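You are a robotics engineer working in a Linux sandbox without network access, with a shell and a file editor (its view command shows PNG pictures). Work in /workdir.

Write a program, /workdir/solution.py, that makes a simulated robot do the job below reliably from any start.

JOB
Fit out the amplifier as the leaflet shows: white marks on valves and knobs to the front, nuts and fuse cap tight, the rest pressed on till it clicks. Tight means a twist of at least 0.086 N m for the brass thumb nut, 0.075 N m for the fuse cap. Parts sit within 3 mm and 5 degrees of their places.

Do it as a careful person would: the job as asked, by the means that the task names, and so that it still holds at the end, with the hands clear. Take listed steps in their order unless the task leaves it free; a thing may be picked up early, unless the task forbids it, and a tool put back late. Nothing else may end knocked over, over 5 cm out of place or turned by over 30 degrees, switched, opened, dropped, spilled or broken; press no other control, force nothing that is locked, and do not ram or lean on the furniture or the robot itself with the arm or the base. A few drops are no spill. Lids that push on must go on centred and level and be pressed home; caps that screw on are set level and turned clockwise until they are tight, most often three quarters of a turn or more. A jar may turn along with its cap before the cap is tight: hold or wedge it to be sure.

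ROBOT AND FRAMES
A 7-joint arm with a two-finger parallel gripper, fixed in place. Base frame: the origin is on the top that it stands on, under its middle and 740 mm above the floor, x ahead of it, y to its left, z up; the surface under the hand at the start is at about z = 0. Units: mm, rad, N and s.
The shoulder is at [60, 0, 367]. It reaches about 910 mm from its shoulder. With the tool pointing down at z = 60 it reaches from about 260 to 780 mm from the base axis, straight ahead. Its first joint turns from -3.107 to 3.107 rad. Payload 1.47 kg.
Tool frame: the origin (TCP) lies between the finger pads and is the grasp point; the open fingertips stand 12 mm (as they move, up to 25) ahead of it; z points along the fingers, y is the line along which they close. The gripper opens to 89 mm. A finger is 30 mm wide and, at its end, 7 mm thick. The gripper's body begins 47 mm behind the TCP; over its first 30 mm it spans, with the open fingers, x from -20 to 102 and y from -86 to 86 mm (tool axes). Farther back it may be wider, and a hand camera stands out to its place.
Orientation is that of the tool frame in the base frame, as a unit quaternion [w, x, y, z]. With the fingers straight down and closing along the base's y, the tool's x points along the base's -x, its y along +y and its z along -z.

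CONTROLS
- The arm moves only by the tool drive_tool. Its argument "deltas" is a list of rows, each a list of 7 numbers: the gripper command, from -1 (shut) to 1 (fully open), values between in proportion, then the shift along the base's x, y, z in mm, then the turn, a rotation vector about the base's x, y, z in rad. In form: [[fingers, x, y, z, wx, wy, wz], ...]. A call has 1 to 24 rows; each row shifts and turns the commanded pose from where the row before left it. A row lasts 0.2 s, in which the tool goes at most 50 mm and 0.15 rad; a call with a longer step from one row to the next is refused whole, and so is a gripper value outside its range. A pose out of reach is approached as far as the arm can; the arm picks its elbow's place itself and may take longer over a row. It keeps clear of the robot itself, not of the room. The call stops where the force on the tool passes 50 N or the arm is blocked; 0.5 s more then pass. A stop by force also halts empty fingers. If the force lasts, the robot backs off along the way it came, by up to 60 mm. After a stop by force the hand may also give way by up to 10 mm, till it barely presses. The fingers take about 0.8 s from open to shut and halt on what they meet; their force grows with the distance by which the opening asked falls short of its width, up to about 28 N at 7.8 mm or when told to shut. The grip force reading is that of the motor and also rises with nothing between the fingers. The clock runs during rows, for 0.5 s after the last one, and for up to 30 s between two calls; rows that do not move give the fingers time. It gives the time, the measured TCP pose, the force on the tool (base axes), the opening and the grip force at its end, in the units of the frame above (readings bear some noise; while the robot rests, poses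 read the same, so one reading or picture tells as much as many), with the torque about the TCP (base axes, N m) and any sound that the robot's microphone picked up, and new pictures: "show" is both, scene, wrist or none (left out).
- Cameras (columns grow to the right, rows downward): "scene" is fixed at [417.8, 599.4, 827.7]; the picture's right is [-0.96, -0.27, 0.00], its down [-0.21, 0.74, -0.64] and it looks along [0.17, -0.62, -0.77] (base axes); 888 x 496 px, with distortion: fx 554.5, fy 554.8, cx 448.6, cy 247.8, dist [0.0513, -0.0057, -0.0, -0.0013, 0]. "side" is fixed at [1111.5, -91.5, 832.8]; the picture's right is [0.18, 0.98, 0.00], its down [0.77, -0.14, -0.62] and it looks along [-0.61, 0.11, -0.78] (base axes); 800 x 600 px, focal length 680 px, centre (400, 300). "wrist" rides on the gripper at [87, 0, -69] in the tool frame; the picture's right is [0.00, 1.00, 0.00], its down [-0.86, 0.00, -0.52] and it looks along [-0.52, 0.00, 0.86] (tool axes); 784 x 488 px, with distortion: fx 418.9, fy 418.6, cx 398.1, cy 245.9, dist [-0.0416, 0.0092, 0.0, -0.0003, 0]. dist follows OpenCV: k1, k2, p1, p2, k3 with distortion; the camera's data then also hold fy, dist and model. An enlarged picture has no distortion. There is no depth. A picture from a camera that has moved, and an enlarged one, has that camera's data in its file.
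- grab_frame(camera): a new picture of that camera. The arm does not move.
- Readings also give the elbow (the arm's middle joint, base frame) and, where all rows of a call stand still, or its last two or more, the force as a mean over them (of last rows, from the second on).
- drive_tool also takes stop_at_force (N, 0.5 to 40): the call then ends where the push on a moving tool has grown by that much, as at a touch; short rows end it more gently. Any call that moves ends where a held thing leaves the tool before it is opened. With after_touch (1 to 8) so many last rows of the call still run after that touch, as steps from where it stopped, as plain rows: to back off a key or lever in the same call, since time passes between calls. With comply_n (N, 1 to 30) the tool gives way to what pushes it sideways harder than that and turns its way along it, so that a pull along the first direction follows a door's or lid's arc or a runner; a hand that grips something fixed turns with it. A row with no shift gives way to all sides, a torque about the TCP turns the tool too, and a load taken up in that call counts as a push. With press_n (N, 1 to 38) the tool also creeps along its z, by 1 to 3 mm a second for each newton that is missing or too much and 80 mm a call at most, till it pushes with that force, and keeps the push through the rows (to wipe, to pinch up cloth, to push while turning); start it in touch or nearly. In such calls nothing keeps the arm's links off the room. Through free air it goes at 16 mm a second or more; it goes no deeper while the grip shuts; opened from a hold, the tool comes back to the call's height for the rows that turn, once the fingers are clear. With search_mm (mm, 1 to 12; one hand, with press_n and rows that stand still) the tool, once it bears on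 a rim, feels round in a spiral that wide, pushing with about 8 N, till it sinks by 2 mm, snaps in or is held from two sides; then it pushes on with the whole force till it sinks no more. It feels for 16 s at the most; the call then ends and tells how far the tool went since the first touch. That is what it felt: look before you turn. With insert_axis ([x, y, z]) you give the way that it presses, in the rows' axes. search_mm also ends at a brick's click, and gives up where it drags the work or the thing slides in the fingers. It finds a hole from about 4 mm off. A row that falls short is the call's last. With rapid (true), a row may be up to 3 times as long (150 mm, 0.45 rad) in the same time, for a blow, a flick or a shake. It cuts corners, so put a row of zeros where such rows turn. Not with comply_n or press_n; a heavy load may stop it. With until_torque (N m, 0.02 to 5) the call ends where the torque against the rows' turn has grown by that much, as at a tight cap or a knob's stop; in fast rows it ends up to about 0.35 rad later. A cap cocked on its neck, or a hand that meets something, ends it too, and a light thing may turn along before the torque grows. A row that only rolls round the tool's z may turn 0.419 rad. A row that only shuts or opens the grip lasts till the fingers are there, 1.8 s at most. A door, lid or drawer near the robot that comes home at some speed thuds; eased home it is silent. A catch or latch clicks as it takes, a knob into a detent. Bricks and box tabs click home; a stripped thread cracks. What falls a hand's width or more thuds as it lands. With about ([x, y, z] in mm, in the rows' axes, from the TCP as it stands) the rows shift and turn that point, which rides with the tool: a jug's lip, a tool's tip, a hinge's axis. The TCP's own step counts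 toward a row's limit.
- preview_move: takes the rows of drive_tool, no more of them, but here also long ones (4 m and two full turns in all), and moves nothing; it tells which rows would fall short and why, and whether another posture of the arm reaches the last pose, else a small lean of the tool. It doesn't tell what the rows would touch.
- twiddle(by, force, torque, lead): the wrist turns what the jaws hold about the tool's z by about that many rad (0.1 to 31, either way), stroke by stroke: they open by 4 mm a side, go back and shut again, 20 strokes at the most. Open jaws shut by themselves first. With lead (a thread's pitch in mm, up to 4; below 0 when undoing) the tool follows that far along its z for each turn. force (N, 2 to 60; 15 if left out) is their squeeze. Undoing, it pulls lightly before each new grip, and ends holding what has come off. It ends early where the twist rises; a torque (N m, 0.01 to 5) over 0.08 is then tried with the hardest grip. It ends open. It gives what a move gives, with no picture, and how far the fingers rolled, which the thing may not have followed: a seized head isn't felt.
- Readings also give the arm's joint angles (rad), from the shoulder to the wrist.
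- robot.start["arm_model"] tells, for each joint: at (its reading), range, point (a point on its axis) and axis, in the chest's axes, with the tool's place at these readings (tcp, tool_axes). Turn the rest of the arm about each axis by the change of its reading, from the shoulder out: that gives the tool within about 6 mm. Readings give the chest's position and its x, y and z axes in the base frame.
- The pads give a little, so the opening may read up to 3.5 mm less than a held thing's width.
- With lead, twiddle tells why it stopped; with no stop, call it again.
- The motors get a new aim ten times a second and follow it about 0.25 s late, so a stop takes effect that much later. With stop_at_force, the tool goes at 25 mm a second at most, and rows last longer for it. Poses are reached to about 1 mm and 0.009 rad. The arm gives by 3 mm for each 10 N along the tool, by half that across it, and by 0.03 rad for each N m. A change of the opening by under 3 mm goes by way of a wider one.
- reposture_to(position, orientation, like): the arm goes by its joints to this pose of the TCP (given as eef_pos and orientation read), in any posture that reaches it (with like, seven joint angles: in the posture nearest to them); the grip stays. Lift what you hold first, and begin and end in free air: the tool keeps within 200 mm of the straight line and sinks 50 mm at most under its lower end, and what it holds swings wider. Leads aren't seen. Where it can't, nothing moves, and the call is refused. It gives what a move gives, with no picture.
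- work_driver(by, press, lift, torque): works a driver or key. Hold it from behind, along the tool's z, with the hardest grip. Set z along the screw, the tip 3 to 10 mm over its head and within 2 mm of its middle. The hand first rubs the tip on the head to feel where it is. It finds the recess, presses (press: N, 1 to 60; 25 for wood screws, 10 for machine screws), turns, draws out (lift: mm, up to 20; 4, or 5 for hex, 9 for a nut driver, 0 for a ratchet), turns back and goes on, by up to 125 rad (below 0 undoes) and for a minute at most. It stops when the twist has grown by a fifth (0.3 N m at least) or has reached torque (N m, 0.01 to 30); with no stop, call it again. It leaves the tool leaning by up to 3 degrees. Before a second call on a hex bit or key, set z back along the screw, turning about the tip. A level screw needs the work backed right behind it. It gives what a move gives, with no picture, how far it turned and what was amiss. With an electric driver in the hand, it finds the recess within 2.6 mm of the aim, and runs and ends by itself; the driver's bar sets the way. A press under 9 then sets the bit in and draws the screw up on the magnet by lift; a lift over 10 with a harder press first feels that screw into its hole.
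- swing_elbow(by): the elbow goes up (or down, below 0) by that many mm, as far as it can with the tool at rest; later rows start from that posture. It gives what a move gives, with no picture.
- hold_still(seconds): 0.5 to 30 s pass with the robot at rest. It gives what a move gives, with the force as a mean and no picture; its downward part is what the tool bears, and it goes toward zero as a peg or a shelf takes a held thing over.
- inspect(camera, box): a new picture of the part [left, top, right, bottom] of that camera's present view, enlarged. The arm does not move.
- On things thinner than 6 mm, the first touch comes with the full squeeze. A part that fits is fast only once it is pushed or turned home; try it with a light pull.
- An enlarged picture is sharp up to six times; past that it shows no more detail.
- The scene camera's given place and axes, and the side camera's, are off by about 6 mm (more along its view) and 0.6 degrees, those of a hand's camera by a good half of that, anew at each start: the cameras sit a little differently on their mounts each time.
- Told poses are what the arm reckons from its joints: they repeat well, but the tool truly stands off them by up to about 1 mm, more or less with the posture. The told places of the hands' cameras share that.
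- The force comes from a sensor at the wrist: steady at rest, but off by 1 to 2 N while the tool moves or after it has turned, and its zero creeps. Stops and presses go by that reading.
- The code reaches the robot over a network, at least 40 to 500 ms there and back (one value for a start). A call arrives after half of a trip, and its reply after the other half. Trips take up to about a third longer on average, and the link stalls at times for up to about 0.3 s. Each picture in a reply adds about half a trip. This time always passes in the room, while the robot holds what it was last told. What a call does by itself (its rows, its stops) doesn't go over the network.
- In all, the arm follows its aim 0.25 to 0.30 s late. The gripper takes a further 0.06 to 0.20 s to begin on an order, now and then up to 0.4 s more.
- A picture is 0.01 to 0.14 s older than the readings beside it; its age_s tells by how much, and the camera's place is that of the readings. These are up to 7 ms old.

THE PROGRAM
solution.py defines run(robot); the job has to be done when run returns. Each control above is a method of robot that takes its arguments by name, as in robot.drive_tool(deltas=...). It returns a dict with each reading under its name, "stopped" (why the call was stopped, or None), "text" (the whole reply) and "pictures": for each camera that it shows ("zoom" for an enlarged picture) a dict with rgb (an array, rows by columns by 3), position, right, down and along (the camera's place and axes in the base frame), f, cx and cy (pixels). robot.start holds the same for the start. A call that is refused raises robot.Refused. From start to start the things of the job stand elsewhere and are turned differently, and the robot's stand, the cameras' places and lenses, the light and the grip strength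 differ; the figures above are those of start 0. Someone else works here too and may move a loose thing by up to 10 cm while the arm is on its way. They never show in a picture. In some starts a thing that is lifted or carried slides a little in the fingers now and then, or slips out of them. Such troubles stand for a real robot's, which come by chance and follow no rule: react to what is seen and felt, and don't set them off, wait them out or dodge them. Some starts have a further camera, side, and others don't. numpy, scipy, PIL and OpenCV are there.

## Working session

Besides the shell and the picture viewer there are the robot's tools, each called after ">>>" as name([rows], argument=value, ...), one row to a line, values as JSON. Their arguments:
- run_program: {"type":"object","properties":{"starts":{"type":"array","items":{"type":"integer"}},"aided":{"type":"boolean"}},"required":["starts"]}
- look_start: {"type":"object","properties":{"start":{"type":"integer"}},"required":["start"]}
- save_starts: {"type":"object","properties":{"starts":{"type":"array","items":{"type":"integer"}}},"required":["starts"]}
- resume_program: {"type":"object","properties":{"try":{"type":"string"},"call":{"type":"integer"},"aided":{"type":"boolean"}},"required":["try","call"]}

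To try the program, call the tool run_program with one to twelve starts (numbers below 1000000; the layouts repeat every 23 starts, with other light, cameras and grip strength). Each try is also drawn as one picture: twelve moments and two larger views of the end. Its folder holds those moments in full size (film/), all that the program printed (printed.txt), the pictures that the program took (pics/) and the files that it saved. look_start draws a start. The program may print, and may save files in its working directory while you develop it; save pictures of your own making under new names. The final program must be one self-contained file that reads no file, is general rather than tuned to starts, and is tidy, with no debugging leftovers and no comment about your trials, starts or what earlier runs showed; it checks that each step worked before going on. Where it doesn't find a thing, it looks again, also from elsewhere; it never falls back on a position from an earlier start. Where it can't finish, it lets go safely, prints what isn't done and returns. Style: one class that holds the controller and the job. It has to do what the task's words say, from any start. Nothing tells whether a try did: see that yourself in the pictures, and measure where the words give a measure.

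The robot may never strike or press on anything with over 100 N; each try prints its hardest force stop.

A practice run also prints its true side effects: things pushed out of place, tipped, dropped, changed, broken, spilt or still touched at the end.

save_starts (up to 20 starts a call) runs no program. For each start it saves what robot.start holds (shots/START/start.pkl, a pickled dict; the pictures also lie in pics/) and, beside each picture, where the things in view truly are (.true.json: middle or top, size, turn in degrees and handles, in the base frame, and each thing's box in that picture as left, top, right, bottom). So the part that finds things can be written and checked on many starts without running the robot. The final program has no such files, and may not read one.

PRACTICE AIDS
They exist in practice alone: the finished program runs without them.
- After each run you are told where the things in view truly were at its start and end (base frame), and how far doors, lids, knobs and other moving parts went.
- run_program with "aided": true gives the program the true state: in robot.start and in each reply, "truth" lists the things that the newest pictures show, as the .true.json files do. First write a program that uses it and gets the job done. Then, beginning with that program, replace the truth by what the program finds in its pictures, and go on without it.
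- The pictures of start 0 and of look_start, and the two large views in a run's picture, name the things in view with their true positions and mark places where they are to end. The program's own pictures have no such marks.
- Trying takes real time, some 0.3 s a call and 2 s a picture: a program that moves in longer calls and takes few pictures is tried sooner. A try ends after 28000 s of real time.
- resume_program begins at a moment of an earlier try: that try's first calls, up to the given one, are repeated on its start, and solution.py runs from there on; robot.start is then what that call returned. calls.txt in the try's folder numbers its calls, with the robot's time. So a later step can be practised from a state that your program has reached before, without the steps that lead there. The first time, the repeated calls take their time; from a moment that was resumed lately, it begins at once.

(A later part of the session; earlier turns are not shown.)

```bash
cd /workdir; sed -n 420,860p main.py
```

```text
    for colour, *rim in kind.tints:
        points = outline(shape_of([rim]), digested.position, origin, turn)[0] + shifts[:, None]
        shares.append(np.nan_to_num(sample(digested.colours[colour], project(digested, points))))
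    return np.prod([share.mean(axis=1) for share in shares], axis=0)


def likeness(kind, shape, digests, origin, turn, shifts=np.zeros((1, 3))):
    """Edges and colours together, as the best pictures have them; 0.5 and more is a find."""
    edges = [edge_match(shape, digested, origin, turn, shifts) for digested in digests]
    tints = [tint_match(kind, digested, origin, turn, shifts) for digested in digests]
    return np.sort(edges, axis=0)[-2:].mean(axis=0) * (0.5 + 0.5 * np.max(tints, axis=0))


def is_bare(kind, digests, origin, turn):
    """Whether the pictures show nothing of the part itself, as at an empty cup."""
    return all(edge_match(kind, digested, origin, turn)[0] < 0.14 for digested in digests)


def spot_parts(kind, views, digests, tiles, frame):
    """Parts of this kind that seem to stand on these tiles of the bench, with their scores."""
    shape = standing(kind)
    shifts = np.array(list(product(np.arange(-TILE, TILE + 1, 4) / 2, repeat=2)))
    shifts = np.c_[shifts, np.zeros(len(shifts))]
    turns = [frame * spin(angle) for angle in np.arange(0, np.pi if kind is COVER else 0.1, np.pi / 18)]
    for tile in tiles:
        tints = [tint_match(kind, each, tile, turns[0], shifts) for each in digests]
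        near = shifts[np.max(tints, axis=0) > 0.5]
        if not len(near):
            continue
        scores = np.array([likeness(kind, shape, digests, tile, turn, near) for turn in turns])
        turn, shift = np.unravel_index(scores.argmax(), scores.shape)
        if scores.max() < 0.3:
            continue
        origin, turn, _ = fit_pose(shape, views, tile + near[shift], turns[turn],
                                   [2, 2, 0, 0, 0, 0.1 * (kind is COVER)], reaches=(3, 2, 1.3))
        score = likeness(kind, shape, digests, origin, turn)[0]
        if is_bare(kind, digests, origin, turn):
            continue
        if kind is LARGE_VALVE and any(tint_match(SMALL_VALVE, each, origin, turn) > 0.6
                                       for each in digests):
            continue
        if kind in (LARGE_KNOB, SMALL_KNOB, FUSE_CAP):
            marks = [find_mark(kind, view, origin, turn) for view in views]
            angle, plain = sorted(marks, key=lambda mark: mark[1])[-2]
            if (plain > PLAIN_MARK) != (kind is not FUSE_CAP):
                continue
            turn = turn * spin(angle * (kind is not FUSE_CAP))
        yield Record(kind=kind, origin=origin, turn=turn, score=score, stands=True, mark_seen=False)


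def find_mark(kind, view, origin, turn):
    """The turn about the part's axis that brings its white mark onto the picture's, and how
    plainly the mark shows."""
    angles = np.radians(np.arange(-180, 180, 1.0))
    stripe = np.linspace(*(kind.mark or ((0, -4, kind.height), (0, -9, kind.height))), 6)
    spins = turn.as_matrix() @ Rot.from_rotvec(np.outer(angles, UP)).as_matrix()
    left, middle, right = (
        np.nan_to_num(sample(view.smooth, project(
            view, origin + (stripe + [x, 0, 0]) @ spins.transpose(0, 2, 1))).min(axis=2)).mean(axis=1)
        for x in (-2.6, 0, 2.6))
    contrast = (middle - np.maximum(left, right)) / (middle + 20)
    if kind.cup:
        contrast *= -spins[:, :, 1] @ unit((view.position - origin) * [1, 1, 0]) > 0.45
    best = angles[contrast.argmax()]
    weights = np.maximum(contrast - contrast.max() / 2, 0) * (np.abs(wrap(angles - best)) < 0.5)
    return best + weights @ wrap(angles - best) / (weights.sum() + 1e-9), contrast.max()


def hull_points(kind):
    """Points round a part's foot and top, in its own frame."""
    ring = level(np.arange(16) * np.pi / 8)
    foot = np.vstack([kind.radius * ring + np.sign(ring.round(3)) * [*kind.half, 0], [0, 0, 0]])
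    return np.vstack([foot, foot + kind.height * UP])


def attitudes(kind, tilt):
    """The ways in which a part may lie at this tilt, close enough together for a search."""
    step = min(0.35, 9 / kind.height, 5 / max(1, *kind.half))
    count = 2 * np.pi / step * (1 if kind is COVER else np.sin(tilt))
    for yaw, roll in product(np.linspace(0, 2 * np.pi, max(1, int(count)), endpoint=False),
                             (0, np.pi / 2) if kind is COVER else (0,)):
        yield Rot.from_euler("ZXZ", [yaw, tilt, roll])


def fit_fallen(kind, views, spots):
    """Poses of a part of this kind that suit the pictures, with its lowest point near one of spots."""
    shape, half, centre = joined(kind, kind.fallen), kind.height / 2 * UP, spots.mean(axis=0)
    coarse, fine = ([digest(view, centre, density) for view in views]
                    for density in (0.7 if kind.height > 40 else 1.0, 2))
    for tilt in TILTS:
        starts = []
        for turn in attitudes(kind, tilt):
            origin = -np.r_[turn.apply(half)[:2], turn.apply(hull_points(kind))[:, 2].min()]
            scores = sum(edge_match(shape, each, centre + origin, turn, spots - centre) for each in coarse)
            starts.append((scores.max(), origin + spots[scores.argmax()], turn))
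        for _, origin, turn in sorted(starts, key=lambda start: -start[0])[:2]:
            for _ in range(2):
                origin, turn, _ = fit_pose(shape, views, origin, turn, [4, 4, 4, 0.15, 0.15, 0.15],
                                           reaches=(4, 3, 2, 1.5, 1, 0.6))
                score = np.mean([edge_match(shape, each, origin, turn) for each in fine])
                yield Record(kind=kind, origin=origin, turn=turn, stands=False, mark_seen=False,
                             score=score + 0.015 * turn.apply(UP)[2])
                origin, turn = origin + turn.apply(2 * half), turn * Rot.from_rotvec([np.pi, 0, 0])


def middle_of(part):
    return part.origin + part.turn.apply(UP) * part.kind.height / 2


def silhouette(view, parts, margin):
    """Which pixels of the picture these parts cover, with a margin round them."""
    mask = np.zeros(view.rgb.shape[:2], np.uint8)
    for part in parts:
        points = hull_points(part.kind)
        points = part.origin + part.turn.apply(points + margin * unit(points - points.mean(axis=0)))
        cv2.fillConvexPoly(mask, cv2.convexHull(project(view, points).astype(np.int32)), 1)
    return mask > 0


def new_patches(kind, before, view, height, known):
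    """Masks of the largest patches of the kind's colour that are new and outside the known mask."""
    pixels = np.dstack(np.meshgrid(*map(np.arange, view.rgb.shape[1::-1])))
    old = sample(before.smooth, project(before, on_plane(view, pixels, height)))
    low, high = (limit(np.nan_to_num(old, nan=far), np.ones((5, 5)))
                 for limit, far in ((cv2.erode, 0), (cv2.dilate, 255)))
    new = ((view.smooth < 0.8 * low - 8) | (view.smooth > 1.15 * high + 8)).any(axis=2) & ~known
    new &= digest(view, view.position + 1000 * view.axes[2]).colours[kind.tints[0][0]] > 0
    scale = view.f / (view.position[2] - height)
    window = (int(scale * kind.height * 0.8) | 1,) * 2
    area = 2 * kind.height * (kind.radius + min(kind.half))
    for _ in range(3):
        _, _, _, peak = cv2.minMaxLoc(cv2.GaussianBlur(new.astype("f4"), window, 0))
        patch = new & (np.linalg.norm(pixels - peak, axis=2) < 0.7 * window[0])
        if min(250, area * (0.15 if kind.cup else 0.4)) < patch.sum() / scale ** 2 < 1.3 * area:
            yield patch
        new &= ~patch


@contextmanager
def supposing(part, origin, turn):
    """Takes a part to be at another place for a while."""
    before = part.origin, part.turn
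    part.origin, part.turn = origin, turn
    yield
    part.origin, part.turn = before


def bulk(part):
    """A part as a row of obstacles."""
    kind, axis = part.kind, part.turn.apply(UP)
    half, along = kind.half, part.turn.apply([1, 0, 0])
    if abs(axis[2]) < 0.99:
        half, along = max(kind.half) + np.array([np.hypot(*axis[:2]) * kind.height / 2, 0]), axis
    top = part.origin[2] + part.turn.apply(hull_points(kind))[:, 2].max()
    return (*middle_of(part)[:2], *half, kind.radius, top, np.arctan2(along[1], along[0]))


def sides_of(part):
    """The yaws and widths with which level fingers can close on a part, however it lies."""
    if part.kind is COVER:
        return [(np.arctan2(x, -y) + turn, width) for (x, y, z), width
                in zip(part.turn.as_matrix().T, (70, 54)) for turn in (0, np.pi) if abs(z) < 0.25]
    x, y, z = part.turn.apply(UP)
    turns = np.arange(0, 6.28, np.pi / 12 if abs(z) > 0.99 else np.pi)
    return [(np.arctan2(y, x) + turn, part.kind.width) for turn in turns]


def holds(kind, width, tilt):
    """Costs and offsets at which the pads hold a part that has this tilt in the tool frame."""
    axis, tip = tilt.apply(UP), fingertip(width) * UP
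    grid = np.array(list(product(np.arange(kind.span[0] - 14, kind.span[1] + 14, 3), range(-24, 25))))
    offsets = tip - grid @ [axis, np.cross(axis, [0, 1, 0])]
    heights = np.arange(*kind.span, 0.5)
    x, _, z = (offsets[:, None] + np.outer(heights, axis) - tip).T
    inside = np.minimum(15 - np.abs(x), np.minimum(-z, z + 25))
    covered, depth = (inside > 0).sum(axis=0), inside.max(axis=0)
    centre = heights @ (inside > 0) / np.maximum(covered, 1)
    cost = 40 / np.maximum(depth, 0.1) + 300 / (covered + 1) + 0.3 * np.abs(centre - kind.height / 2)
    sound = (covered > 6) & (offsets[:, 2] + tilt.apply(hull_points(kind))[:, 2].min() > -37)
    return cost[sound], offsets[sound]


class Fitter:
    """The robot's controller and the job."""

    def __init__(self, robot):
        self.robot = robot
        self.reading = robot.start
        self.aim = self.pose()
        self.opening = FULL_OPENING
        self.sounds = []
        self.camera_error = np.zeros(6)
        self.mount = None
        self.origin, self.frame = None, None
        self.loose, self.fitted, self.cups = [], [], []
        self.first_views = []
        self.missed = np.zeros(3)
        self.held, self.touched = None, False

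    # Moving

    def pose(self):
        w, x, y, z = self.reading["orientation"]
        return np.array(self.reading["eef_pos"], float), Rot.from_quat([x, y, z, w])

    def note(self, reading):
        self.reading = reading
        for line in reading["text"].splitlines():
            if line.startswith("heard"):
                self.sounds.append(line)

    def drive(self, steps, **options):
        """Runs steps of a shift and a turn each; False if they were stopped."""
        grip = float(np.clip(2 * self.opening / FULL_OPENING - 1, -1, 1))
        rows = [[grip, *map(float, step)] for step in steps]
        for first in range(0, len(rows), 24):
            self.note(self.robot.drive_tool(deltas=rows[first:first + 24], show="none", **options))
            if self.reading["stopped"]:
                break
        if self.held and "left the tool" in self.reading["text"]:
            self.note(self.robot.drive_tool(deltas=[[grip, *STILL]] * 4, show="none"))
            self.reading["stopped"] = True
        if self.held and self.reading["opening"] < 2:
            name, self.held = self.held.kind.name, None
            self.aim = self.pose()
            raise RuntimeError(f"the {name} slipped out of the fingers")
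        return not self.reading["stopped"]

    def grip(self, opening):
        self.opening = opening
        self.drive([STILL])

    @staticmethod
    def path(start, goal, stride):
        """Poses from start to goal that turn the wrist the way that it can go."""
        yaw = (wrap(bearing(goal[0]) - bearing(start[0]))
               + wrist_angle(*goal) - wrist_angle(*start))
        rest = (spin(-yaw) * goal[1] * start[1].inv()).as_rotvec()
        count = int(np.ceil(max(np.linalg.norm(goal[0] - start[0]) / stride,
                                (abs(yaw) + np.linalg.norm(rest)) / 0.145, 1)))
        return [(start[0] + share * (goal[0] - start[0]),
                 spin(share * yaw) * Rot.from_rotvec(share * rest) * start[1])
                for share in np.linspace(0, 1, count + 1)]

    def follow(self, poses, **options):
        """Goes from the present aim through these poses; False if the tool did not get there."""
        steps = [[*(b[0] - a[0]), *(b[1] * a[1].inv()).as_rotvec()]
                 for a, b in zip([self.aim] + poses, poses)]
        free = self.drive(steps, **options)
        self.aim, goal = self.pose(), poses[-1]
        if not free or np.linalg.norm(self.aim[0] - goal[0]) > 3:
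            return False
        self.aim = (self.aim[0] + goal[0]) / 2, Rot.concatenate([self.aim[1], goal[1]]).mean()
        return True

    def move(self, point, turn=None, stride=30.0, **options):
        goal = np.array(point, float), self.aim[1] if turn is None else turn
        return self.follow(self.path(self.aim, goal, stride)[1:], **options)

    def rise(self, height, stride=30.0):
        return self.move(self.aim[0] + height * UP, stride=stride)

    def safe_heights(self, poses):
        """Heights at which the hand and its load pass over everything along these poses."""
        hand = hand_points(round(max(self.reading["opening"], self.opening)))
        obstacles, heights = self.obstacles(), []
        for point, turn in poses:
            body = point + turn.apply(hand)
            if self.held:
                load = self.held.offset + self.held.tilt.apply(hull_points(self.held.kind))
                body = np.vstack([body, point + turn.apply(load) - 8 * UP])
            beside, above = self.gaps(body, obstacles)
            heights.append(point[2] + max(0, 15 - above[beside < 22].min()))
        heights = np.minimum(np.maximum.accumulate(heights),
                             np.maximum.accumulate(heights[::-1])[::-1])
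        index = np.arange(len(poses))
        return (heights - 25 * np.abs(index[:, None] - index)).max(axis=1)

    def travel(self, point, turn):
        """Goes to a pose, over whatever stands in the way, with an eye on the elbow."""
        self.unwind()
        route = self.path(self.aim, (point, turn), 30)
        for _ in range(2):
            route = [(within_reach(np.r_[at[:2], height], facing), facing)
                     for (at, facing), height in zip(route, self.safe_heights(route))]
        crossing = [pose for leg in zip(route, route[1:]) for pose in self.path(*leg, 45)[1:]]
        rows, play = (6, 50) if min(elbow_room(*pose) for pose in route) < 70 else (24, 80)
        arrived = np.linalg.norm(route[0][0] - self.aim[0]) < 1 or self.move(*route[0])
        for first in range(0, len(crossing), rows):
            self.lift_elbow(play)
            arrived = arrived and self.follow(crossing[first:first + rows])
        if not (arrived and (np.linalg.norm(route[-1][0] - point) < 1 or self.move(point, turn, 20))):
            raise RuntimeError("the arm was held up on its way")

    def unwind(self):
        """Takes up the arm's plain posture again if its joints have drifted far from it."""
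        if np.abs(self.reading["joint angles"][2:5:2]).max() > (2.0 if self.held else 1.4):
            self.clear_off(300)
            yaw = bearing(self.aim[0])
            self.reposture(SHOULDER + 450 * level(yaw) - 40 * UP, downward(yaw))

    def lift_elbow(self, play):
        """Brings the elbow back on top if it has drifted this far to one side."""
        across = level(bearing(SHOULDER + wrist_place(*self.pose())) + np.pi / 2)
        if abs((self.reading["elbow"] - SHOULDER) @ across) > play:
            self.note(self.robot.swing_elbow(by=200))
            self.aim = self.pose()

    def clear_off(self, height):
        """Rises over everything near by, and then to this height."""
        self.move(np.r_[self.aim[0][:2], self.safe_heights([self.aim])[0]], stride=10)
        if height > self.aim[0][2]:
            self.move(within_reach(np.r_[self.aim[0][:2], height], self.aim[1]))

    def align(self, point, turn, lever=np.zeros(3)):
        """Corrects a pose until the point at lever on the tool stands true to it."""
        for _ in range(5):
            at, facing = self.pose()
            miss = point + turn.apply(lever) - at - facing.apply(lever)
            twist = (turn * facing.inv()).as_rotvec()
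            if np.linalg.norm(miss[:2]) < 0.4 and abs(miss[2]) < 0.8 and np.linalg.norm(twist) < 0.012:
                break
            self.move(point, turn, 4)

    def reposture(self, point, turn):
        """Goes to a pose in free air, in the arm's plain posture if it can."""
        x, y, z, w = turn.as_quat()
        like = np.array(ELBOW_UP) + [bearing(point), 0, 0, 0, 0, 0, -wrist_angle(point, turn)]
        try:
            self.note(self.robot.reposture_to(position=list(map(float, point)), like=like.tolist(),
                                              orientation=[float(w), float(x), float(y), float(z)]))
            self.aim = self.pose()
        except self.robot.Refused:
            self.move(point, turn)

    # Looking

    def view_of(self, picture):
        """A picture with its camera, put right by what is known of the camera's mount."""
        left, _, right = np.linalg.svd([picture["right"], picture["down"], picture["along"]])
        view = Record(rgb=picture["rgb"], f=picture["f"], told=(picture["position"], left @ right),
                      centre=np.array([picture["cx"], picture["cy"]]))
        view.light = cv2.GaussianBlur((view.rgb.astype("f4") / 255) ** 2.2, (0, 0), 1.0)
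        view.smooth = 255 * view.light ** (1 / 2.2)
        return self.remount(view, self.camera_error)

    @staticmethod
    def remount(view, error):
        position, axes = view.told
        view.position = position + error[:3] @ axes
        view.axes = Rot.from_rotvec(error[3:]).as_matrix() @ axes
        return view

    def read_mount(self):
        """Notes where the wrist camera sits on the tool, and its lens."""
        view = self.view_of(self.robot.grab_frame(camera="wrist")["pictures"]["wrist"])
        point, turn = self.pose()
        self.mount = Record(position=turn.inv().apply(view.position - point), f=view.f,
                            axes=turn.inv().apply(view.axes), centre=view.centre,
                            size=np.array(view.rgb.shape[1::-1]))

    def vantage(self, target, yaw, lean, distance):
        """The tool's pose that has target in the middle of the wrist picture."""
        turn = downward(yaw, lean)
        return target - turn.apply(self.mount.position + distance * self.mount.axes[2]), turn

    def look(self, points):
        """An enlarged wrist picture of the region round these points."""
        point, turn = self.pose()
        pixels = project(self.mount, turn.inv().apply(np.array(points) - point))
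        low, high = pixels.min(axis=0) - 8, pixels.max(axis=0) + 8
        half = min(0.5, max(*((high - low) / self.mount.size / 2), 1 / 12)) * self.mount.size
        middle = np.clip((low + high) / 2, half, self.mount.size - half)
        box = [int(round(edge)) for edge in (*(middle - half), *(middle + half))]
        return self.view_of(self.robot.inspect(camera="wrist", box=box)["pictures"]["zoom"])

    # The chassis

    def on_chassis(self, *points):
        return self.origin + self.frame.apply(np.squeeze(points))

    def front(self):
        return self.frame.as_rotvec()[2] - np.pi / 2

    def likely_spots(self):
        """Where the fixed cameras show something large on a green mat, then the bench at large."""
        for name, picture in self.robot.start["pictures"].items():
            green = is_green(cv2.blur(picture["rgb"], (3, 3))).astype(np.uint8)
            count, labels, stats, _ = cv2.connectedComponentsWithStats(green)
            if name == "wrist" or count < 2:
                continue
            areas = stats[1:, cv2.CC_STAT_AREA]
            mat = np.isin(labels, 1 + np.flatnonzero(areas > areas.max() / 6)).astype(np.uint8)
            hull = cv2.fillConvexPoly(0 * mat, cv2.convexHull(cv2.findNonZero(mat)), 1)
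            middle = cv2.minMaxLoc(cv2.distanceTransform(hull & ~mat, cv2.DIST_L2, 5))[3]
            yield on_plane(self.view_of(picture), np.array(middle), PLATE_HEIGHT)
        for radius, angle in product((450, 650), (0, -0.5, 0.5, -1.0, 1.0)):
            yield radius * level(np.float64(angle))

    def spot_sockets(self, view, spot):
        """Sets the chassis frame from the row of four sockets, if the picture shows it."""
        match, points = socket_matches(view, spot, 0.0, 220, 0.5, np.radians([0, 11, 22, 34]))
        peaks = points[(match > 0.6) & (match == cv2.dilate(match, np.ones((41, 41))))]
        for left, right in product(peaks, peaks):
            length = np.linalg.norm(right - left)
            if abs(length / np.ptp(SOCKET_X) - 1) > 0.1:
                continue
            middle, frame = (left + right) / 2, spin(np.arctan2(*(right - left)[1::-1]))
            row = middle + np.outer(SOCKET_X, right - left) / np.ptp(SOCKET_X)
            ahead, behind = (np.mean(sample(view.smooth, project(view, middle + frame.apply(
                list(product((-12, 0, 12), (y - 5, y + 5), [0]))))[None])) for y in (-45, 62))
            if behind < ahead and np.linalg.norm(row[:, None] - peaks, axis=2).min(axis=1).max() < 4:
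                self.origin, self.frame = middle - SOCKET_TOP * UP, frame
                return True
        return False

    def find_chassis(self):
        point, _ = self.pose()
        self.move(within_reach(np.r_[point[:2], max(point[2], 350)], self.aim[1]))
        for spot in self.likely_spots():
            spot[2] = MAT_THICKNESS + PLATE_HEIGHT + SOCKET_TOP
            yaw = bearing(spot)
            point, turn = self.vantage(spot - 50 * level(yaw), yaw, 0.25, 370)
            self.reposture(within_reach(point, turn), turn)
            if self.spot_sockets(self.look(spot + 150 * level(np.arange(8) * np.pi / 4)), spot):
                return
        raise RuntimeError("the amplifier was not found")

    def sight_sockets(self, view):
        """(view, place in the row, pixel) for each socket that the picture shows."""
        for x in SOCKET_X:
            match, points = socket_matches(view, self.on_chassis([x, 0, SOCKET_TOP]),
                                           self.front(), 27, 0.25)
            if match.max() > 0.72:
                peak = np.maximum(match - 0.9 * match.max(), 0)
                yield view, x, project(view, np.tensordot(peak, points, 2) / peak.sum())

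    def adjust(self, sightings):
        """Solves for the chassis frame and the camera's mount; returns each sighting's misfit."""
        def misses(values):
            row = spin(values[9]) * self.frame
```

```bash
cd /workdir; sed -n 860,1270p main.py
```

```text
            row = spin(values[9]) * self.frame
            gaps = [on_plane(self.remount(view, values[:6]), pixel, values[8] + SOCKET_TOP)
                    - values[6:9] - row.apply([x, 0, 0]) for view, x, pixel in sightings]
            return np.r_[np.array(gaps)[:, :2].ravel(), values[:3] * 0.05, values[3:6] * 30]

        fit = least_squares(misses, np.r_[self.camera_error, self.origin, 0], x_scale="jac",
                            loss="soft_l1", f_scale=0.3)
        self.camera_error, self.origin = fit.x[:6], fit.x[6:9]
        self.frame = spin(fit.x[9]) * self.frame
        return np.linalg.norm(fit.fun[:-6].reshape(-1, 2), axis=1)

    def calibrate(self):
        """Looks at the sockets from several sides."""
        sightings = []
        row = [[x, y, SOCKET_TOP] for x in (-108, 108) for y in (-18, 18)]
        stations = [(0, -2.4, 0.1), (0, -1.6, 0.45), (-60, -0.8, 0.1), (-105, 0, 0),
                    (0, 0, 0.5), (105, 0, 0), (0, 0, -0.1), (-30, 1.3, 0.2)]
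        for x, yaw, lean in stations:
            pose = self.vantage(self.on_chassis([x, 0, SOCKET_TOP]), self.front() + yaw, lean,
                                205 + 40 * lean)
            if reachable(*pose):
                self.travel(*pose)
                sightings += self.sight_sockets(self.look(self.on_chassis(*row)))
        if len(sightings) >= 10:
            sightings = [each for each, miss in zip(sightings, self.adjust(sightings)) if miss < 1]
        if len(sightings) < 10 or self.adjust(sightings).mean() > 0.8:
            raise RuntimeError("the amplifier could not be measured")

    # The loose parts

    def viewpoints(self, target, distance):
        """Poses that look down on target, the steepest first, each from a new place."""
        eyes = []
        for lean, aside in product((PLUMB_LEAN, 0.4, 0.25, 0.1, -0.05), (0, -100, 100)):
            spot = target + aside * level(bearing(target) + np.pi / 2)
            yaw = bearing(spot)
            point, turn = self.vantage(spot - 55 * level(yaw), yaw, lean, distance)
            eye = point + turn.apply(self.mount.position)
            if reachable(point, turn) and all(np.linalg.norm(eye - other) > 80 for other in eyes):
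                eyes.append(eye)
                yield point, turn

    def circle_round(self, target):
        """Goes to places close over target, each on another side of it."""
        eyes, obstacles = [], self.obstacles()
        for aside, lean, distance in product((0, 2.1, -2.1, 1.2, -1.2, 2.6, -2.6), (0.1, 0.4),
                                             (180, 220, 260)):
            pose = self.vantage(target, bearing(target) + aside, lean, distance)
            ray = pose[1].apply(self.mount.axes[2])
            if (reachable(*pose) and all(np.linalg.norm(ray - other) > 0.4 for other in eyes)
                    and self.clearance(pose, FULL_OPENING, obstacles) > 60):
                eyes.append(ray)
                self.opening = FULL_OPENING
                self.travel(*pose)
                yield

    def side_of(self, point):
        return np.sign((point - self.origin) @ self.frame.apply([1, 0, 0]))

    def overlook(self, side, first):
        """Pictures of one side of the chassis, or of its middle, from three viewpoints."""
        middle = self.on_chassis([side * 260, -10, -PLATE_HEIGHT])
        corners = middle + self.frame.apply(list(product((-200, 200), (-170, 170), [0])))
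        views = []
        self.opening = FULL_OPENING
        for pose in (list(self.viewpoints(middle, 380 if side else 420)) * 3)[first:first + 3]:
            self.travel(*pose)
            views.append(self.look(corners))
            if len(self.first_views) < 9:
                self.first_views.append(Record(pose=pose, middle=middle, corners=corners, view=views[-1]))
        return views, middle

    def scan(self, side, first):
        """What seems to stand on this side of the chassis."""
        views, middle = self.overlook(side, first)
        digests = [digest(view, middle) for view in views]
        steps = np.arange(-520, 521, TILE)
        tiles = np.array(list(product(steps, steps, [-PLATE_HEIGHT])))
        x, y, _ = self.frame.inv().apply(tiles).T
        beside = (side * x > -TILE / 2) & (side * x < 470) & (np.abs(y + 15) < 200)
        tiles = self.origin + tiles[beside & ((np.abs(x) > 115) | (np.abs(y - 8) > 80))]
        return [part for kind in LEAFLET if self.count(kind, self.fitted) < len(kind.seats)
                for part in spot_parts(kind, views, digests, tiles, self.frame)]

    @staticmethod
    def count(kind, parts):
        return sum(part.kind is kind for part in parts)

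    def lacks(self, kind):
        return self.count(kind, self.loose + self.fitted) < len(kind.seats)

    def accept(self, found):
        """Takes the likeliest of these finds for the loose parts."""
        self.loose = []
        for part in sorted(found, key=lambda part: -part.score):
            free = all(np.linalg.norm(part.origin - other.origin) > footprint(part.kind)
                       + footprint(other.kind) - 2 for other in self.loose)
            if free and self.lacks(part.kind) and (part.score > LIKELY or not part.stands):
                self.loose.append(part)
                self.note_cup(part)

    def note_cup(self, part):
        if part.kind.cup and part.stands:
            self.cups = [(origin, cup) for origin, cup in self.cups
                         if np.linalg.norm(origin - part.origin) > 15] + [(part.origin, part.kind.cup)]

    def survey(self, sides, wanted):
        """Finds the loose parts; looks from elsewhere while any of the wanted kinds is missing."""
        found = [part for part in self.loose if self.side_of(part.origin) not in sides]
        for first in (0, 3, 6):
            for side in sides:
                found += self.scan(side, first)
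            self.accept(part for part in found if first or np.linalg.norm(part.origin - self.missed) > 6)
            if self.touched:
                self.search(wanted[0])
            if not any(map(self.lacks, wanted)):
                return
            sides = (1, -1)

    def look_at(self, kind, origin, turn, margin=8, upto=np.inf):
        """An enlarged picture of a part, up to this height on it."""
        points = np.minimum(hull_points(kind), [np.inf, np.inf, upto])
        return self.look(origin + turn.apply(points + margin * unit(points - points.mean(axis=0))))

    def sight(self, part):
        """Puts a loose part's place right from close by."""
        kind, shape = part.kind, standing(part.kind)
        view = self.look_at(kind, part.origin, part.turn, 14)
        digested = digest(view, part.origin)
        shifts = np.array(list(product(range(-5, 6), range(-5, 6), [0])))
        scores = edge_match(shape, digested, part.origin, part.turn, shifts)
        origin, turn, _ = fit_pose(shape, [view], part.origin + shifts[scores.argmax()], part.turn,
                                   [1.5, 1.5, 0, 0, 0, 0.05 * (kind is COVER)])
        if edge_match(shape, digested, origin, turn)[0] < 0.38 or is_bare(kind, [digested], origin, turn):
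            self.missed = part.origin
            raise RuntimeError(f"the {kind.name} is no longer where it was")
        part.origin, part.turn = origin, turn
        self.note_cup(part)
        if kind.mark:
            angle, plain = find_mark(kind, view, origin, turn)
            part.mark_seen |= plain > PLAIN_MARK
            part.turn = turn * spin(angle * (plain > PLAIN_MARK))

    def floor(self, points, without=None):
        """These points, brought down onto whatever is known to be under them."""
        obstacles = self.obstacles(without)
        beside, _ = self.gaps(points, obstacles)
        return np.c_[points[:, :2], np.where(beside <= 0, obstacles[:, 5], -np.inf).max(axis=1)]

    def resting_places(self, kind, point):
        """Where the lowest point of a part may be that has been seen near this point."""
        steps = np.arange(-1, 1.01, 0.1) * (12 + kind.height / 5)
        floor = self.floor(point + np.array(list(product(steps, steps, [0]))))
        spots = np.vstack([floor + rise * UP for rise in range(-12, 19, 6)])
        return spots[spots[:, 2] > min(floor[:, 2].min(), self.origin[2]) - 1]

    def behind(self, view, patch, height):
        """The point, at this height over whatever is under it, that a patch of the picture shows."""
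        pixel = np.argwhere(patch).mean(axis=0)[::-1]
        ray = np.array([on_plane(view, pixel, z) for z in self.origin[2] + np.arange(80, -70, -2)])
        return ray[np.argmax(ray[:, 2] < self.floor(ray)[:, 2] + height)]

    def identify(self, kind, point, view, patch):
        """How a part of this kind lies at the point that a patch of the picture shows, or None."""
        box = point + (24 + 0.55 * kind.height) * np.vstack([np.eye(3), -np.eye(3)])
        views = [self.look(box) for _ in islice(self.circle_round(point), 3)]
        parts = [part for part in fit_fallen(kind, views, self.resting_places(kind, point))
                 if part.score > 0.43 and silhouette(view, [part], 3)[patch].mean() > 0.55] if views else []
        for part in parts:
            hull = part.origin + part.turn.apply(hull_points(kind))
            part.origin[2] += max(0, self.floor(hull)[:, 2].min() - hull[:, 2].min())
        return max(parts, key=lambda part: part.score, default=None)

    def search(self, kind):
        """Looks for a missing part wherever the bench has changed since the first look at it."""
        tried, here = [], self.aim[0]
        for first in sorted(self.first_views, key=lambda each: np.linalg.norm(each.middle - here)):
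            if not self.lacks(kind) or len(tried) > 7:
                return
            self.opening = FULL_OPENING
            self.travel(*first.pose)
            view = self.look(first.corners)
            known = [part for part in self.loose + self.fitted
                     if part.kind is not COVER or kind.tints[0][0] == "black"]
            known += [Record(kind=cup, origin=origin, turn=self.frame) for origin, cup in self.cups]
            for patch in new_patches(kind, first.view, view, self.origin[2] - 30, silhouette(view, known, 6)):
                point = self.behind(view, patch, kind.radius + min(kind.half))
                if self.lacks(kind) and all(np.linalg.norm(point - spot) > 12 for spot in tried):
                    tried.append(point)
                    self.loose += filter(None, [self.identify(kind, point, view, patch)])

    # Planning

    def obstacles(self, without=None):
        """Rows of x, y, half length, half width, corner radius, top and yaw, in the base frame."""
        yaw = self.frame.as_rotvec()[2]
        rows = [(*self.on_chassis([x, y, 0])[:2], *size, self.origin[2] + top, yaw)
                for x, y, *size, top in FIXTURES]
        rows += [(*origin[:2], 0, 0, cup.radius, origin[2] + cup.height, 0) for origin, cup in self.cups]
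        return np.array(rows + [bulk(part) for part in self.loose + self.fitted if part is not without])

    @staticmethod
    def gaps(points, obstacles):
        """How far each point is beside, and how far above, each obstacle."""
        x, y, length, width, radius, top, yaw = obstacles.T
        dx, dy, cos, sin = points[:, :1] - x, points[:, 1:2] - y, np.cos(yaw), np.sin(yaw)
        beside = np.hypot(np.maximum(np.abs(dx * cos + dy * sin) - length, 0),
                          np.maximum(np.abs(dy * cos - dx * sin) - width, 0)) - radius
        return beside, points[:, 2:] - top

    def clearance(self, pose, opening, obstacles):
        """The room round the hand; heights are known better, so they count threefold."""
        beside, above = self.gaps(pose[0] + pose[1].apply(hand_points(round(opening))), obstacles)
        return np.maximum(beside, 3 * above).min()

    def hindrance(self, pose, opening, obstacles, least=3.0):
        """What speaks against working at this pose and rising from it; 1000 or more rules it out."""
        raised = pose[0] + 100 * UP, pose[1]
        if not (reachable(*pose) and reachable(*raised)):
            return np.inf
        room = self.clearance(pose, opening, obstacles)
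        return (1000 * (room < least) + 100 * (room < 3) + 4 * max(0, 12 - room) + 0.1 * max(0, 30 - room)
                + 0.3 * max(0, 25 - min(spare_reach(*pose), spare_reach(*raised))))

    @staticmethod
    def grasp_pose(kind, origin, yaw, lean, width):
        """The tool's pose with the part's axis between the pads."""
        turn = downward(yaw, lean)
        across = np.clip(-20 * np.sin(lean), -9, 9)
        height = max(kind.tips, 3.2 + (16 - abs(across)) * abs(np.sin(lean)))
        return origin + height * UP - turn.apply([across, 0, fingertip(width)]), turn

    @staticmethod
    def in_hand(pose, origin, turn):
        """A part's offset and tilt in the frame of the tool at this pose."""
        return pose[1].inv().apply(origin - pose[0]), pose[1].inv() * turn

    @staticmethod
    def bringing(offset, tilt, origin, turn):
        """The tool's pose that brings a part, held like this, to origin and turn."""
        facing = turn * tilt.inv()
        return origin - facing.apply(offset), facing

    def best_seating(self, kind, offset, tilt, width, seat, obstacles):
        """The cost of the best way to set a part, held like this, on its seat, and its turn there."""
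        options = []
        liked = self.stroke_range(kind, seat)[1] if kind.thread else self.front()
        for angle in np.arange(0, 6.28, 7 if kind.mark else np.pi if kind is COVER else np.pi / 18):
            turn = self.frame * spin(angle)
            pose = self.bringing(offset, tilt, seat, turn)
            cost = (100 if kind.thread else 1) * abs(wrap(heading(pose[1]) - liked))
            options.append((cost + self.hindrance(pose, width + 8, obstacles), turn))
        return min(options, key=lambda option: option[0])

    def best_grasp(self, part, seat):
        """The way to take the part that suits both where it stands and its seat, or None."""
        if not part.stands:
            return None
        kind, obstacles = part.kind, self.obstacles(part)
        facing = part.turn.as_rotvec()[2] - np.pi / 2
        if kind is COVER:
            sides = [(facing + i * np.pi / 2, 54 if i % 2 else 70, 5 * (i % 2)) for i in range(4)]
        elif kind.mark:
            span = 0.9 if kind.cup else np.pi
            sides = [(facing + turn, kind.width, 8 * abs(turn))
                     for turn in np.arange(-span, span + 0.01, 0.15)]
        else:
            sides = [(self.front() + turn, kind.width, abs(turn))
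                     for turn in np.radians(np.arange(-180, 180, 10))]
        ways = []
        for (yaw, width, cost), lean in product(sides, LEANS):
            pose = self.grasp_pose(kind, part.origin, yaw, lean, width)
            opening = min(FULL_OPENING, max(width, 2 * kind.radius) + 12)
            cost += (300 if kind.thread else 90) * abs(lean) + self.hindrance(pose, opening, obstacles)
            ways.append(Record(pose=pose, yaw=yaw, lean=lean, width=width, opening=opening, cost=cost))
        ways.sort(key=lambda way: way.cost)
        best, seatings = None, {}
        for way in ways:
            if way.cost > 1000 or best and way.cost > best.cost:
                break
            key = way.lean, way.yaw if kind.mark or kind is COVER else None
            if key not in seatings:
                hold = self.in_hand(way.pose, part.origin, part.turn)
                seatings[key] = self.best_seating(kind, *hold, way.width, seat, obstacles)[0]
            way.cost += seatings[key]
            if way.cost < (best.cost if best else 1000):
                best = way
        return best

    def free_spots(self, obstacles):
        """Places on the mat that have the most room, each with what speaks against it."""
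        spots = self.on_chassis(*product(range(-336, 337, 14), range(-100, 83, 14), [-PLATE_HEIGHT]))
        spots = spots[np.abs(np.linalg.norm(spots[:, :2], axis=1) - 530) < 220]
        beside, above = self.gaps(spots, obstacles)
        room = np.where(above < -1, beside + 0.3 * above, 80).min(axis=1)
        for _ in range(6):
            yield 0.5 * (80 - room.max()), spots[room.argmax()]
            room[np.linalg.norm(spots - spots[room.argmax()], axis=1) < 45] = -100

    def empty_cups(self, kind, obstacles):
        return [(0, origin) for origin, cup in self.cups if cup == kind.cup
                and self.gaps(origin[None], obstacles[obstacles[:, 5] > origin[2] + cup.height + 1])[0].min() > 3]

    def best_setting(self, part, way, obstacles):
        """Where to set down a part that is taken in this way: the cost, its origin and its turn."""
        kind = part.kind
        spots = self.free_spots(obstacles) if way.lying or not kind.cup else self.empty_cups(kind, obstacles)
        best = np.inf, None, None
        for (cost, spot), yaw in product(spots, np.arange(0, 6.28, np.pi / 12)):
            facing = downward(yaw, way.last_lean)
            turn = facing * way.tilt
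            hull = turn.apply(hull_points(kind))
            origin = spot - np.r_[turn.apply(UP)[:2] * kind.height / 2, hull[:, 2].min()]
            pose = origin + way.drop * UP - facing.apply(way.offset), facing
            if part.mark_seen or kind is COVER and not way.lying:
                cost += 10 * (turn * self.frame.inv()).magnitude()
            if cost < best[0]:
                cost += self.hindrance(pose, way.opening, obstacles)
            if cost < best[0] and not (kind.cup and not way.lying):
                beside, above = self.gaps(origin + hull, obstacles)
                cost += 1000 * (beside[above < -1].min() < 8)
            if cost < best[0] and way.lying:
                top = np.arctan2(*turn.apply(UP)[1::-1])
                cost += min(self.hindrance((spot + 28 * UP, downward(*stance)), way.opening, obstacles)
                            for stance in ((top, 1.05), (top + np.pi, -0.52))) / 4
            best = min(best, (cost, origin, turn), key=lambda option: option[0])
        return best

    def ways_to_lift(self, part, obstacles):
        """Ways to take a part, however it lies, so that it can be set down upright or lying."""
        kind = part.kind
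        lowest = part.turn.apply(hull_points(kind))[:, 2].min()
        for (yaw, width), lean, pitch in product(sides_of(part), WIDE_LEANS, (0, np.pi / 2, -np.pi / 2)):
            turn = downward(yaw, lean)
            tilt = turn.inv() * part.turn
            x, _, z = tilt.apply(UP)
            last_lean = wrap(pitch + np.arctan2(x, -z))
            if not WIDE_LEANS[0] - 0.01 < last_lean < WIDE_LEANS[-1] + 0.01:
                continue
            costs, offsets = holds(kind, width, tilt)
            tips = [[x, 0, fingertip(width)] for x in (-16, 16)]
            first, last = (np.min([facing.apply(tip - offsets)[:, 2] for tip in tips], axis=0)
                           for facing in (turn, downward(0, last_lean)))
            last -= (downward(0, last_lean) * tilt).apply(hull_points(kind))[:, 2].min()
            cup = kind.cup.height if kind.cup and not pitch else 0
            drops = np.maximum(0, cup + 1.5 - last)
            costs += 6 * drops + 30 * (abs(lean) + abs(last_lean)) + 400 * bool(pitch)
            sound = np.flatnonzero((first > lowest + 1) & (drops < (cup - 6 if cup else 12)))
            sound = sound[costs[sound].argsort()]
            cells = np.round(turn.apply(offsets[sound]) / [9, 9, 3])
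            for i in sound[np.unique(cells, axis=0, return_index=True)[1]]:
                yield Record(pose=(part.origin - turn.apply(offsets[i]), turn), offset=offsets[i],
                             tilt=tilt, width=width, opening=min(FULL_OPENING, max(width, 2 * kind.radius) + 10),
                             last_lean=last_lean, lying=bool(pitch), drop=drops[i], cost=costs[i])

    def best_move(self, part):
        """The best way to bring a part to a free place, or None."""
        obstacles = self.obstacles(part)
        best, settings = None, {}
        for way in sorted(self.ways_to_lift(part, obstacles), key=lambda way: way.cost):
            bound = best.cost if best else 1000
            if way.cost > bound:
                break
            cost, way.opening = min((self.hindrance(way.pose, opening, obstacles, 0.5) + cost, opening)
                                    for opening, cost in ((way.opening, 0), (way.opening - 5, 40)))
            way.cost += cost
            if way.cost > bound or self.clearance(way.pose, way.width, obstacles) < 0.5:
                continue
            key = round(way.last_lean, 2), way.lying, way.width
            if settings.get(key, 0) + way.cost < bound:
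                settings[key], way.origin, way.turn = self.best_setting(part, way, obstacles)
                way.cost += settings[key]
                best = way if way.cost < bound else best
        return best

    def best_push(self, part):
        """The pose and the stroke with which shut fingers push a fallen part along to more room."""
        obstacles, middle = self.obstacles(part), middle_of(part)
        hull = part.origin + part.turn.apply(hull_points(part.kind))
        lengthwise = np.arctan2(*part.turn.apply(UP)[1::-1])
        for length, course in product((25, 50, 75, 100, 125), (lengthwise, lengthwise + np.pi)):
            ahead, strokes = level(course), np.outer(np.linspace(0, length, 6), level(course))
            beside, above = self.gaps(np.vstack(hull + strokes[:, None]), obstacles)
            if (beside[above < -4] < -3).any() or np.ptp(self.floor(middle + strokes, part)[:, 2]) > 1:
                continue
            behind = middle + (((hull - middle) @ ahead).min() - 20) * ahead
            behind[2] = max(hull[:, 2].min() + 1.5, middle[2] - 7)
            turns = [downward(course + i * np.pi / 2, lean) for i in range(4) for lean in (0, 0.3, -0.3)]
            poses = [(behind + aside * np.cross(UP, ahead) - fingertip(0) * turn.apply(UP), turn)
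                     for turn, aside in product(turns, (0, 6, -6, 12, -12))]
            costs = [max(self.hindrance((point + stroke, turn), 0, obstacles, 0.5) for stroke in strokes)
                     for point, turn in poses]
            if min(costs) < 1000:
                with supposing(part, part.origin + strokes[-1], part.turn):
                    if self.best_move(part):
                        return poses[np.argmin(costs)], strokes[-1] + 10 * ahead
        return None

    def frees(self, part, seat, other, way):
        """Whether moving the other part in this way brings the part nearer to being taken."""
        if other is part and not part.stands:
            return True
        with supposing(other, way.origin, way.turn):
            return not way.lying and (self.best_grasp(part, seat) or other is not part and self.best_move(part))

    # Taking

    def descend(self, pose, part):
        if not self.move(*pose, 5, stop_at_force=4) and self.aim[0][2] > pose[0][2] + 1.5:
            raise RuntimeError(f"the fingers met something on the way down to the {part.kind.name}")
```

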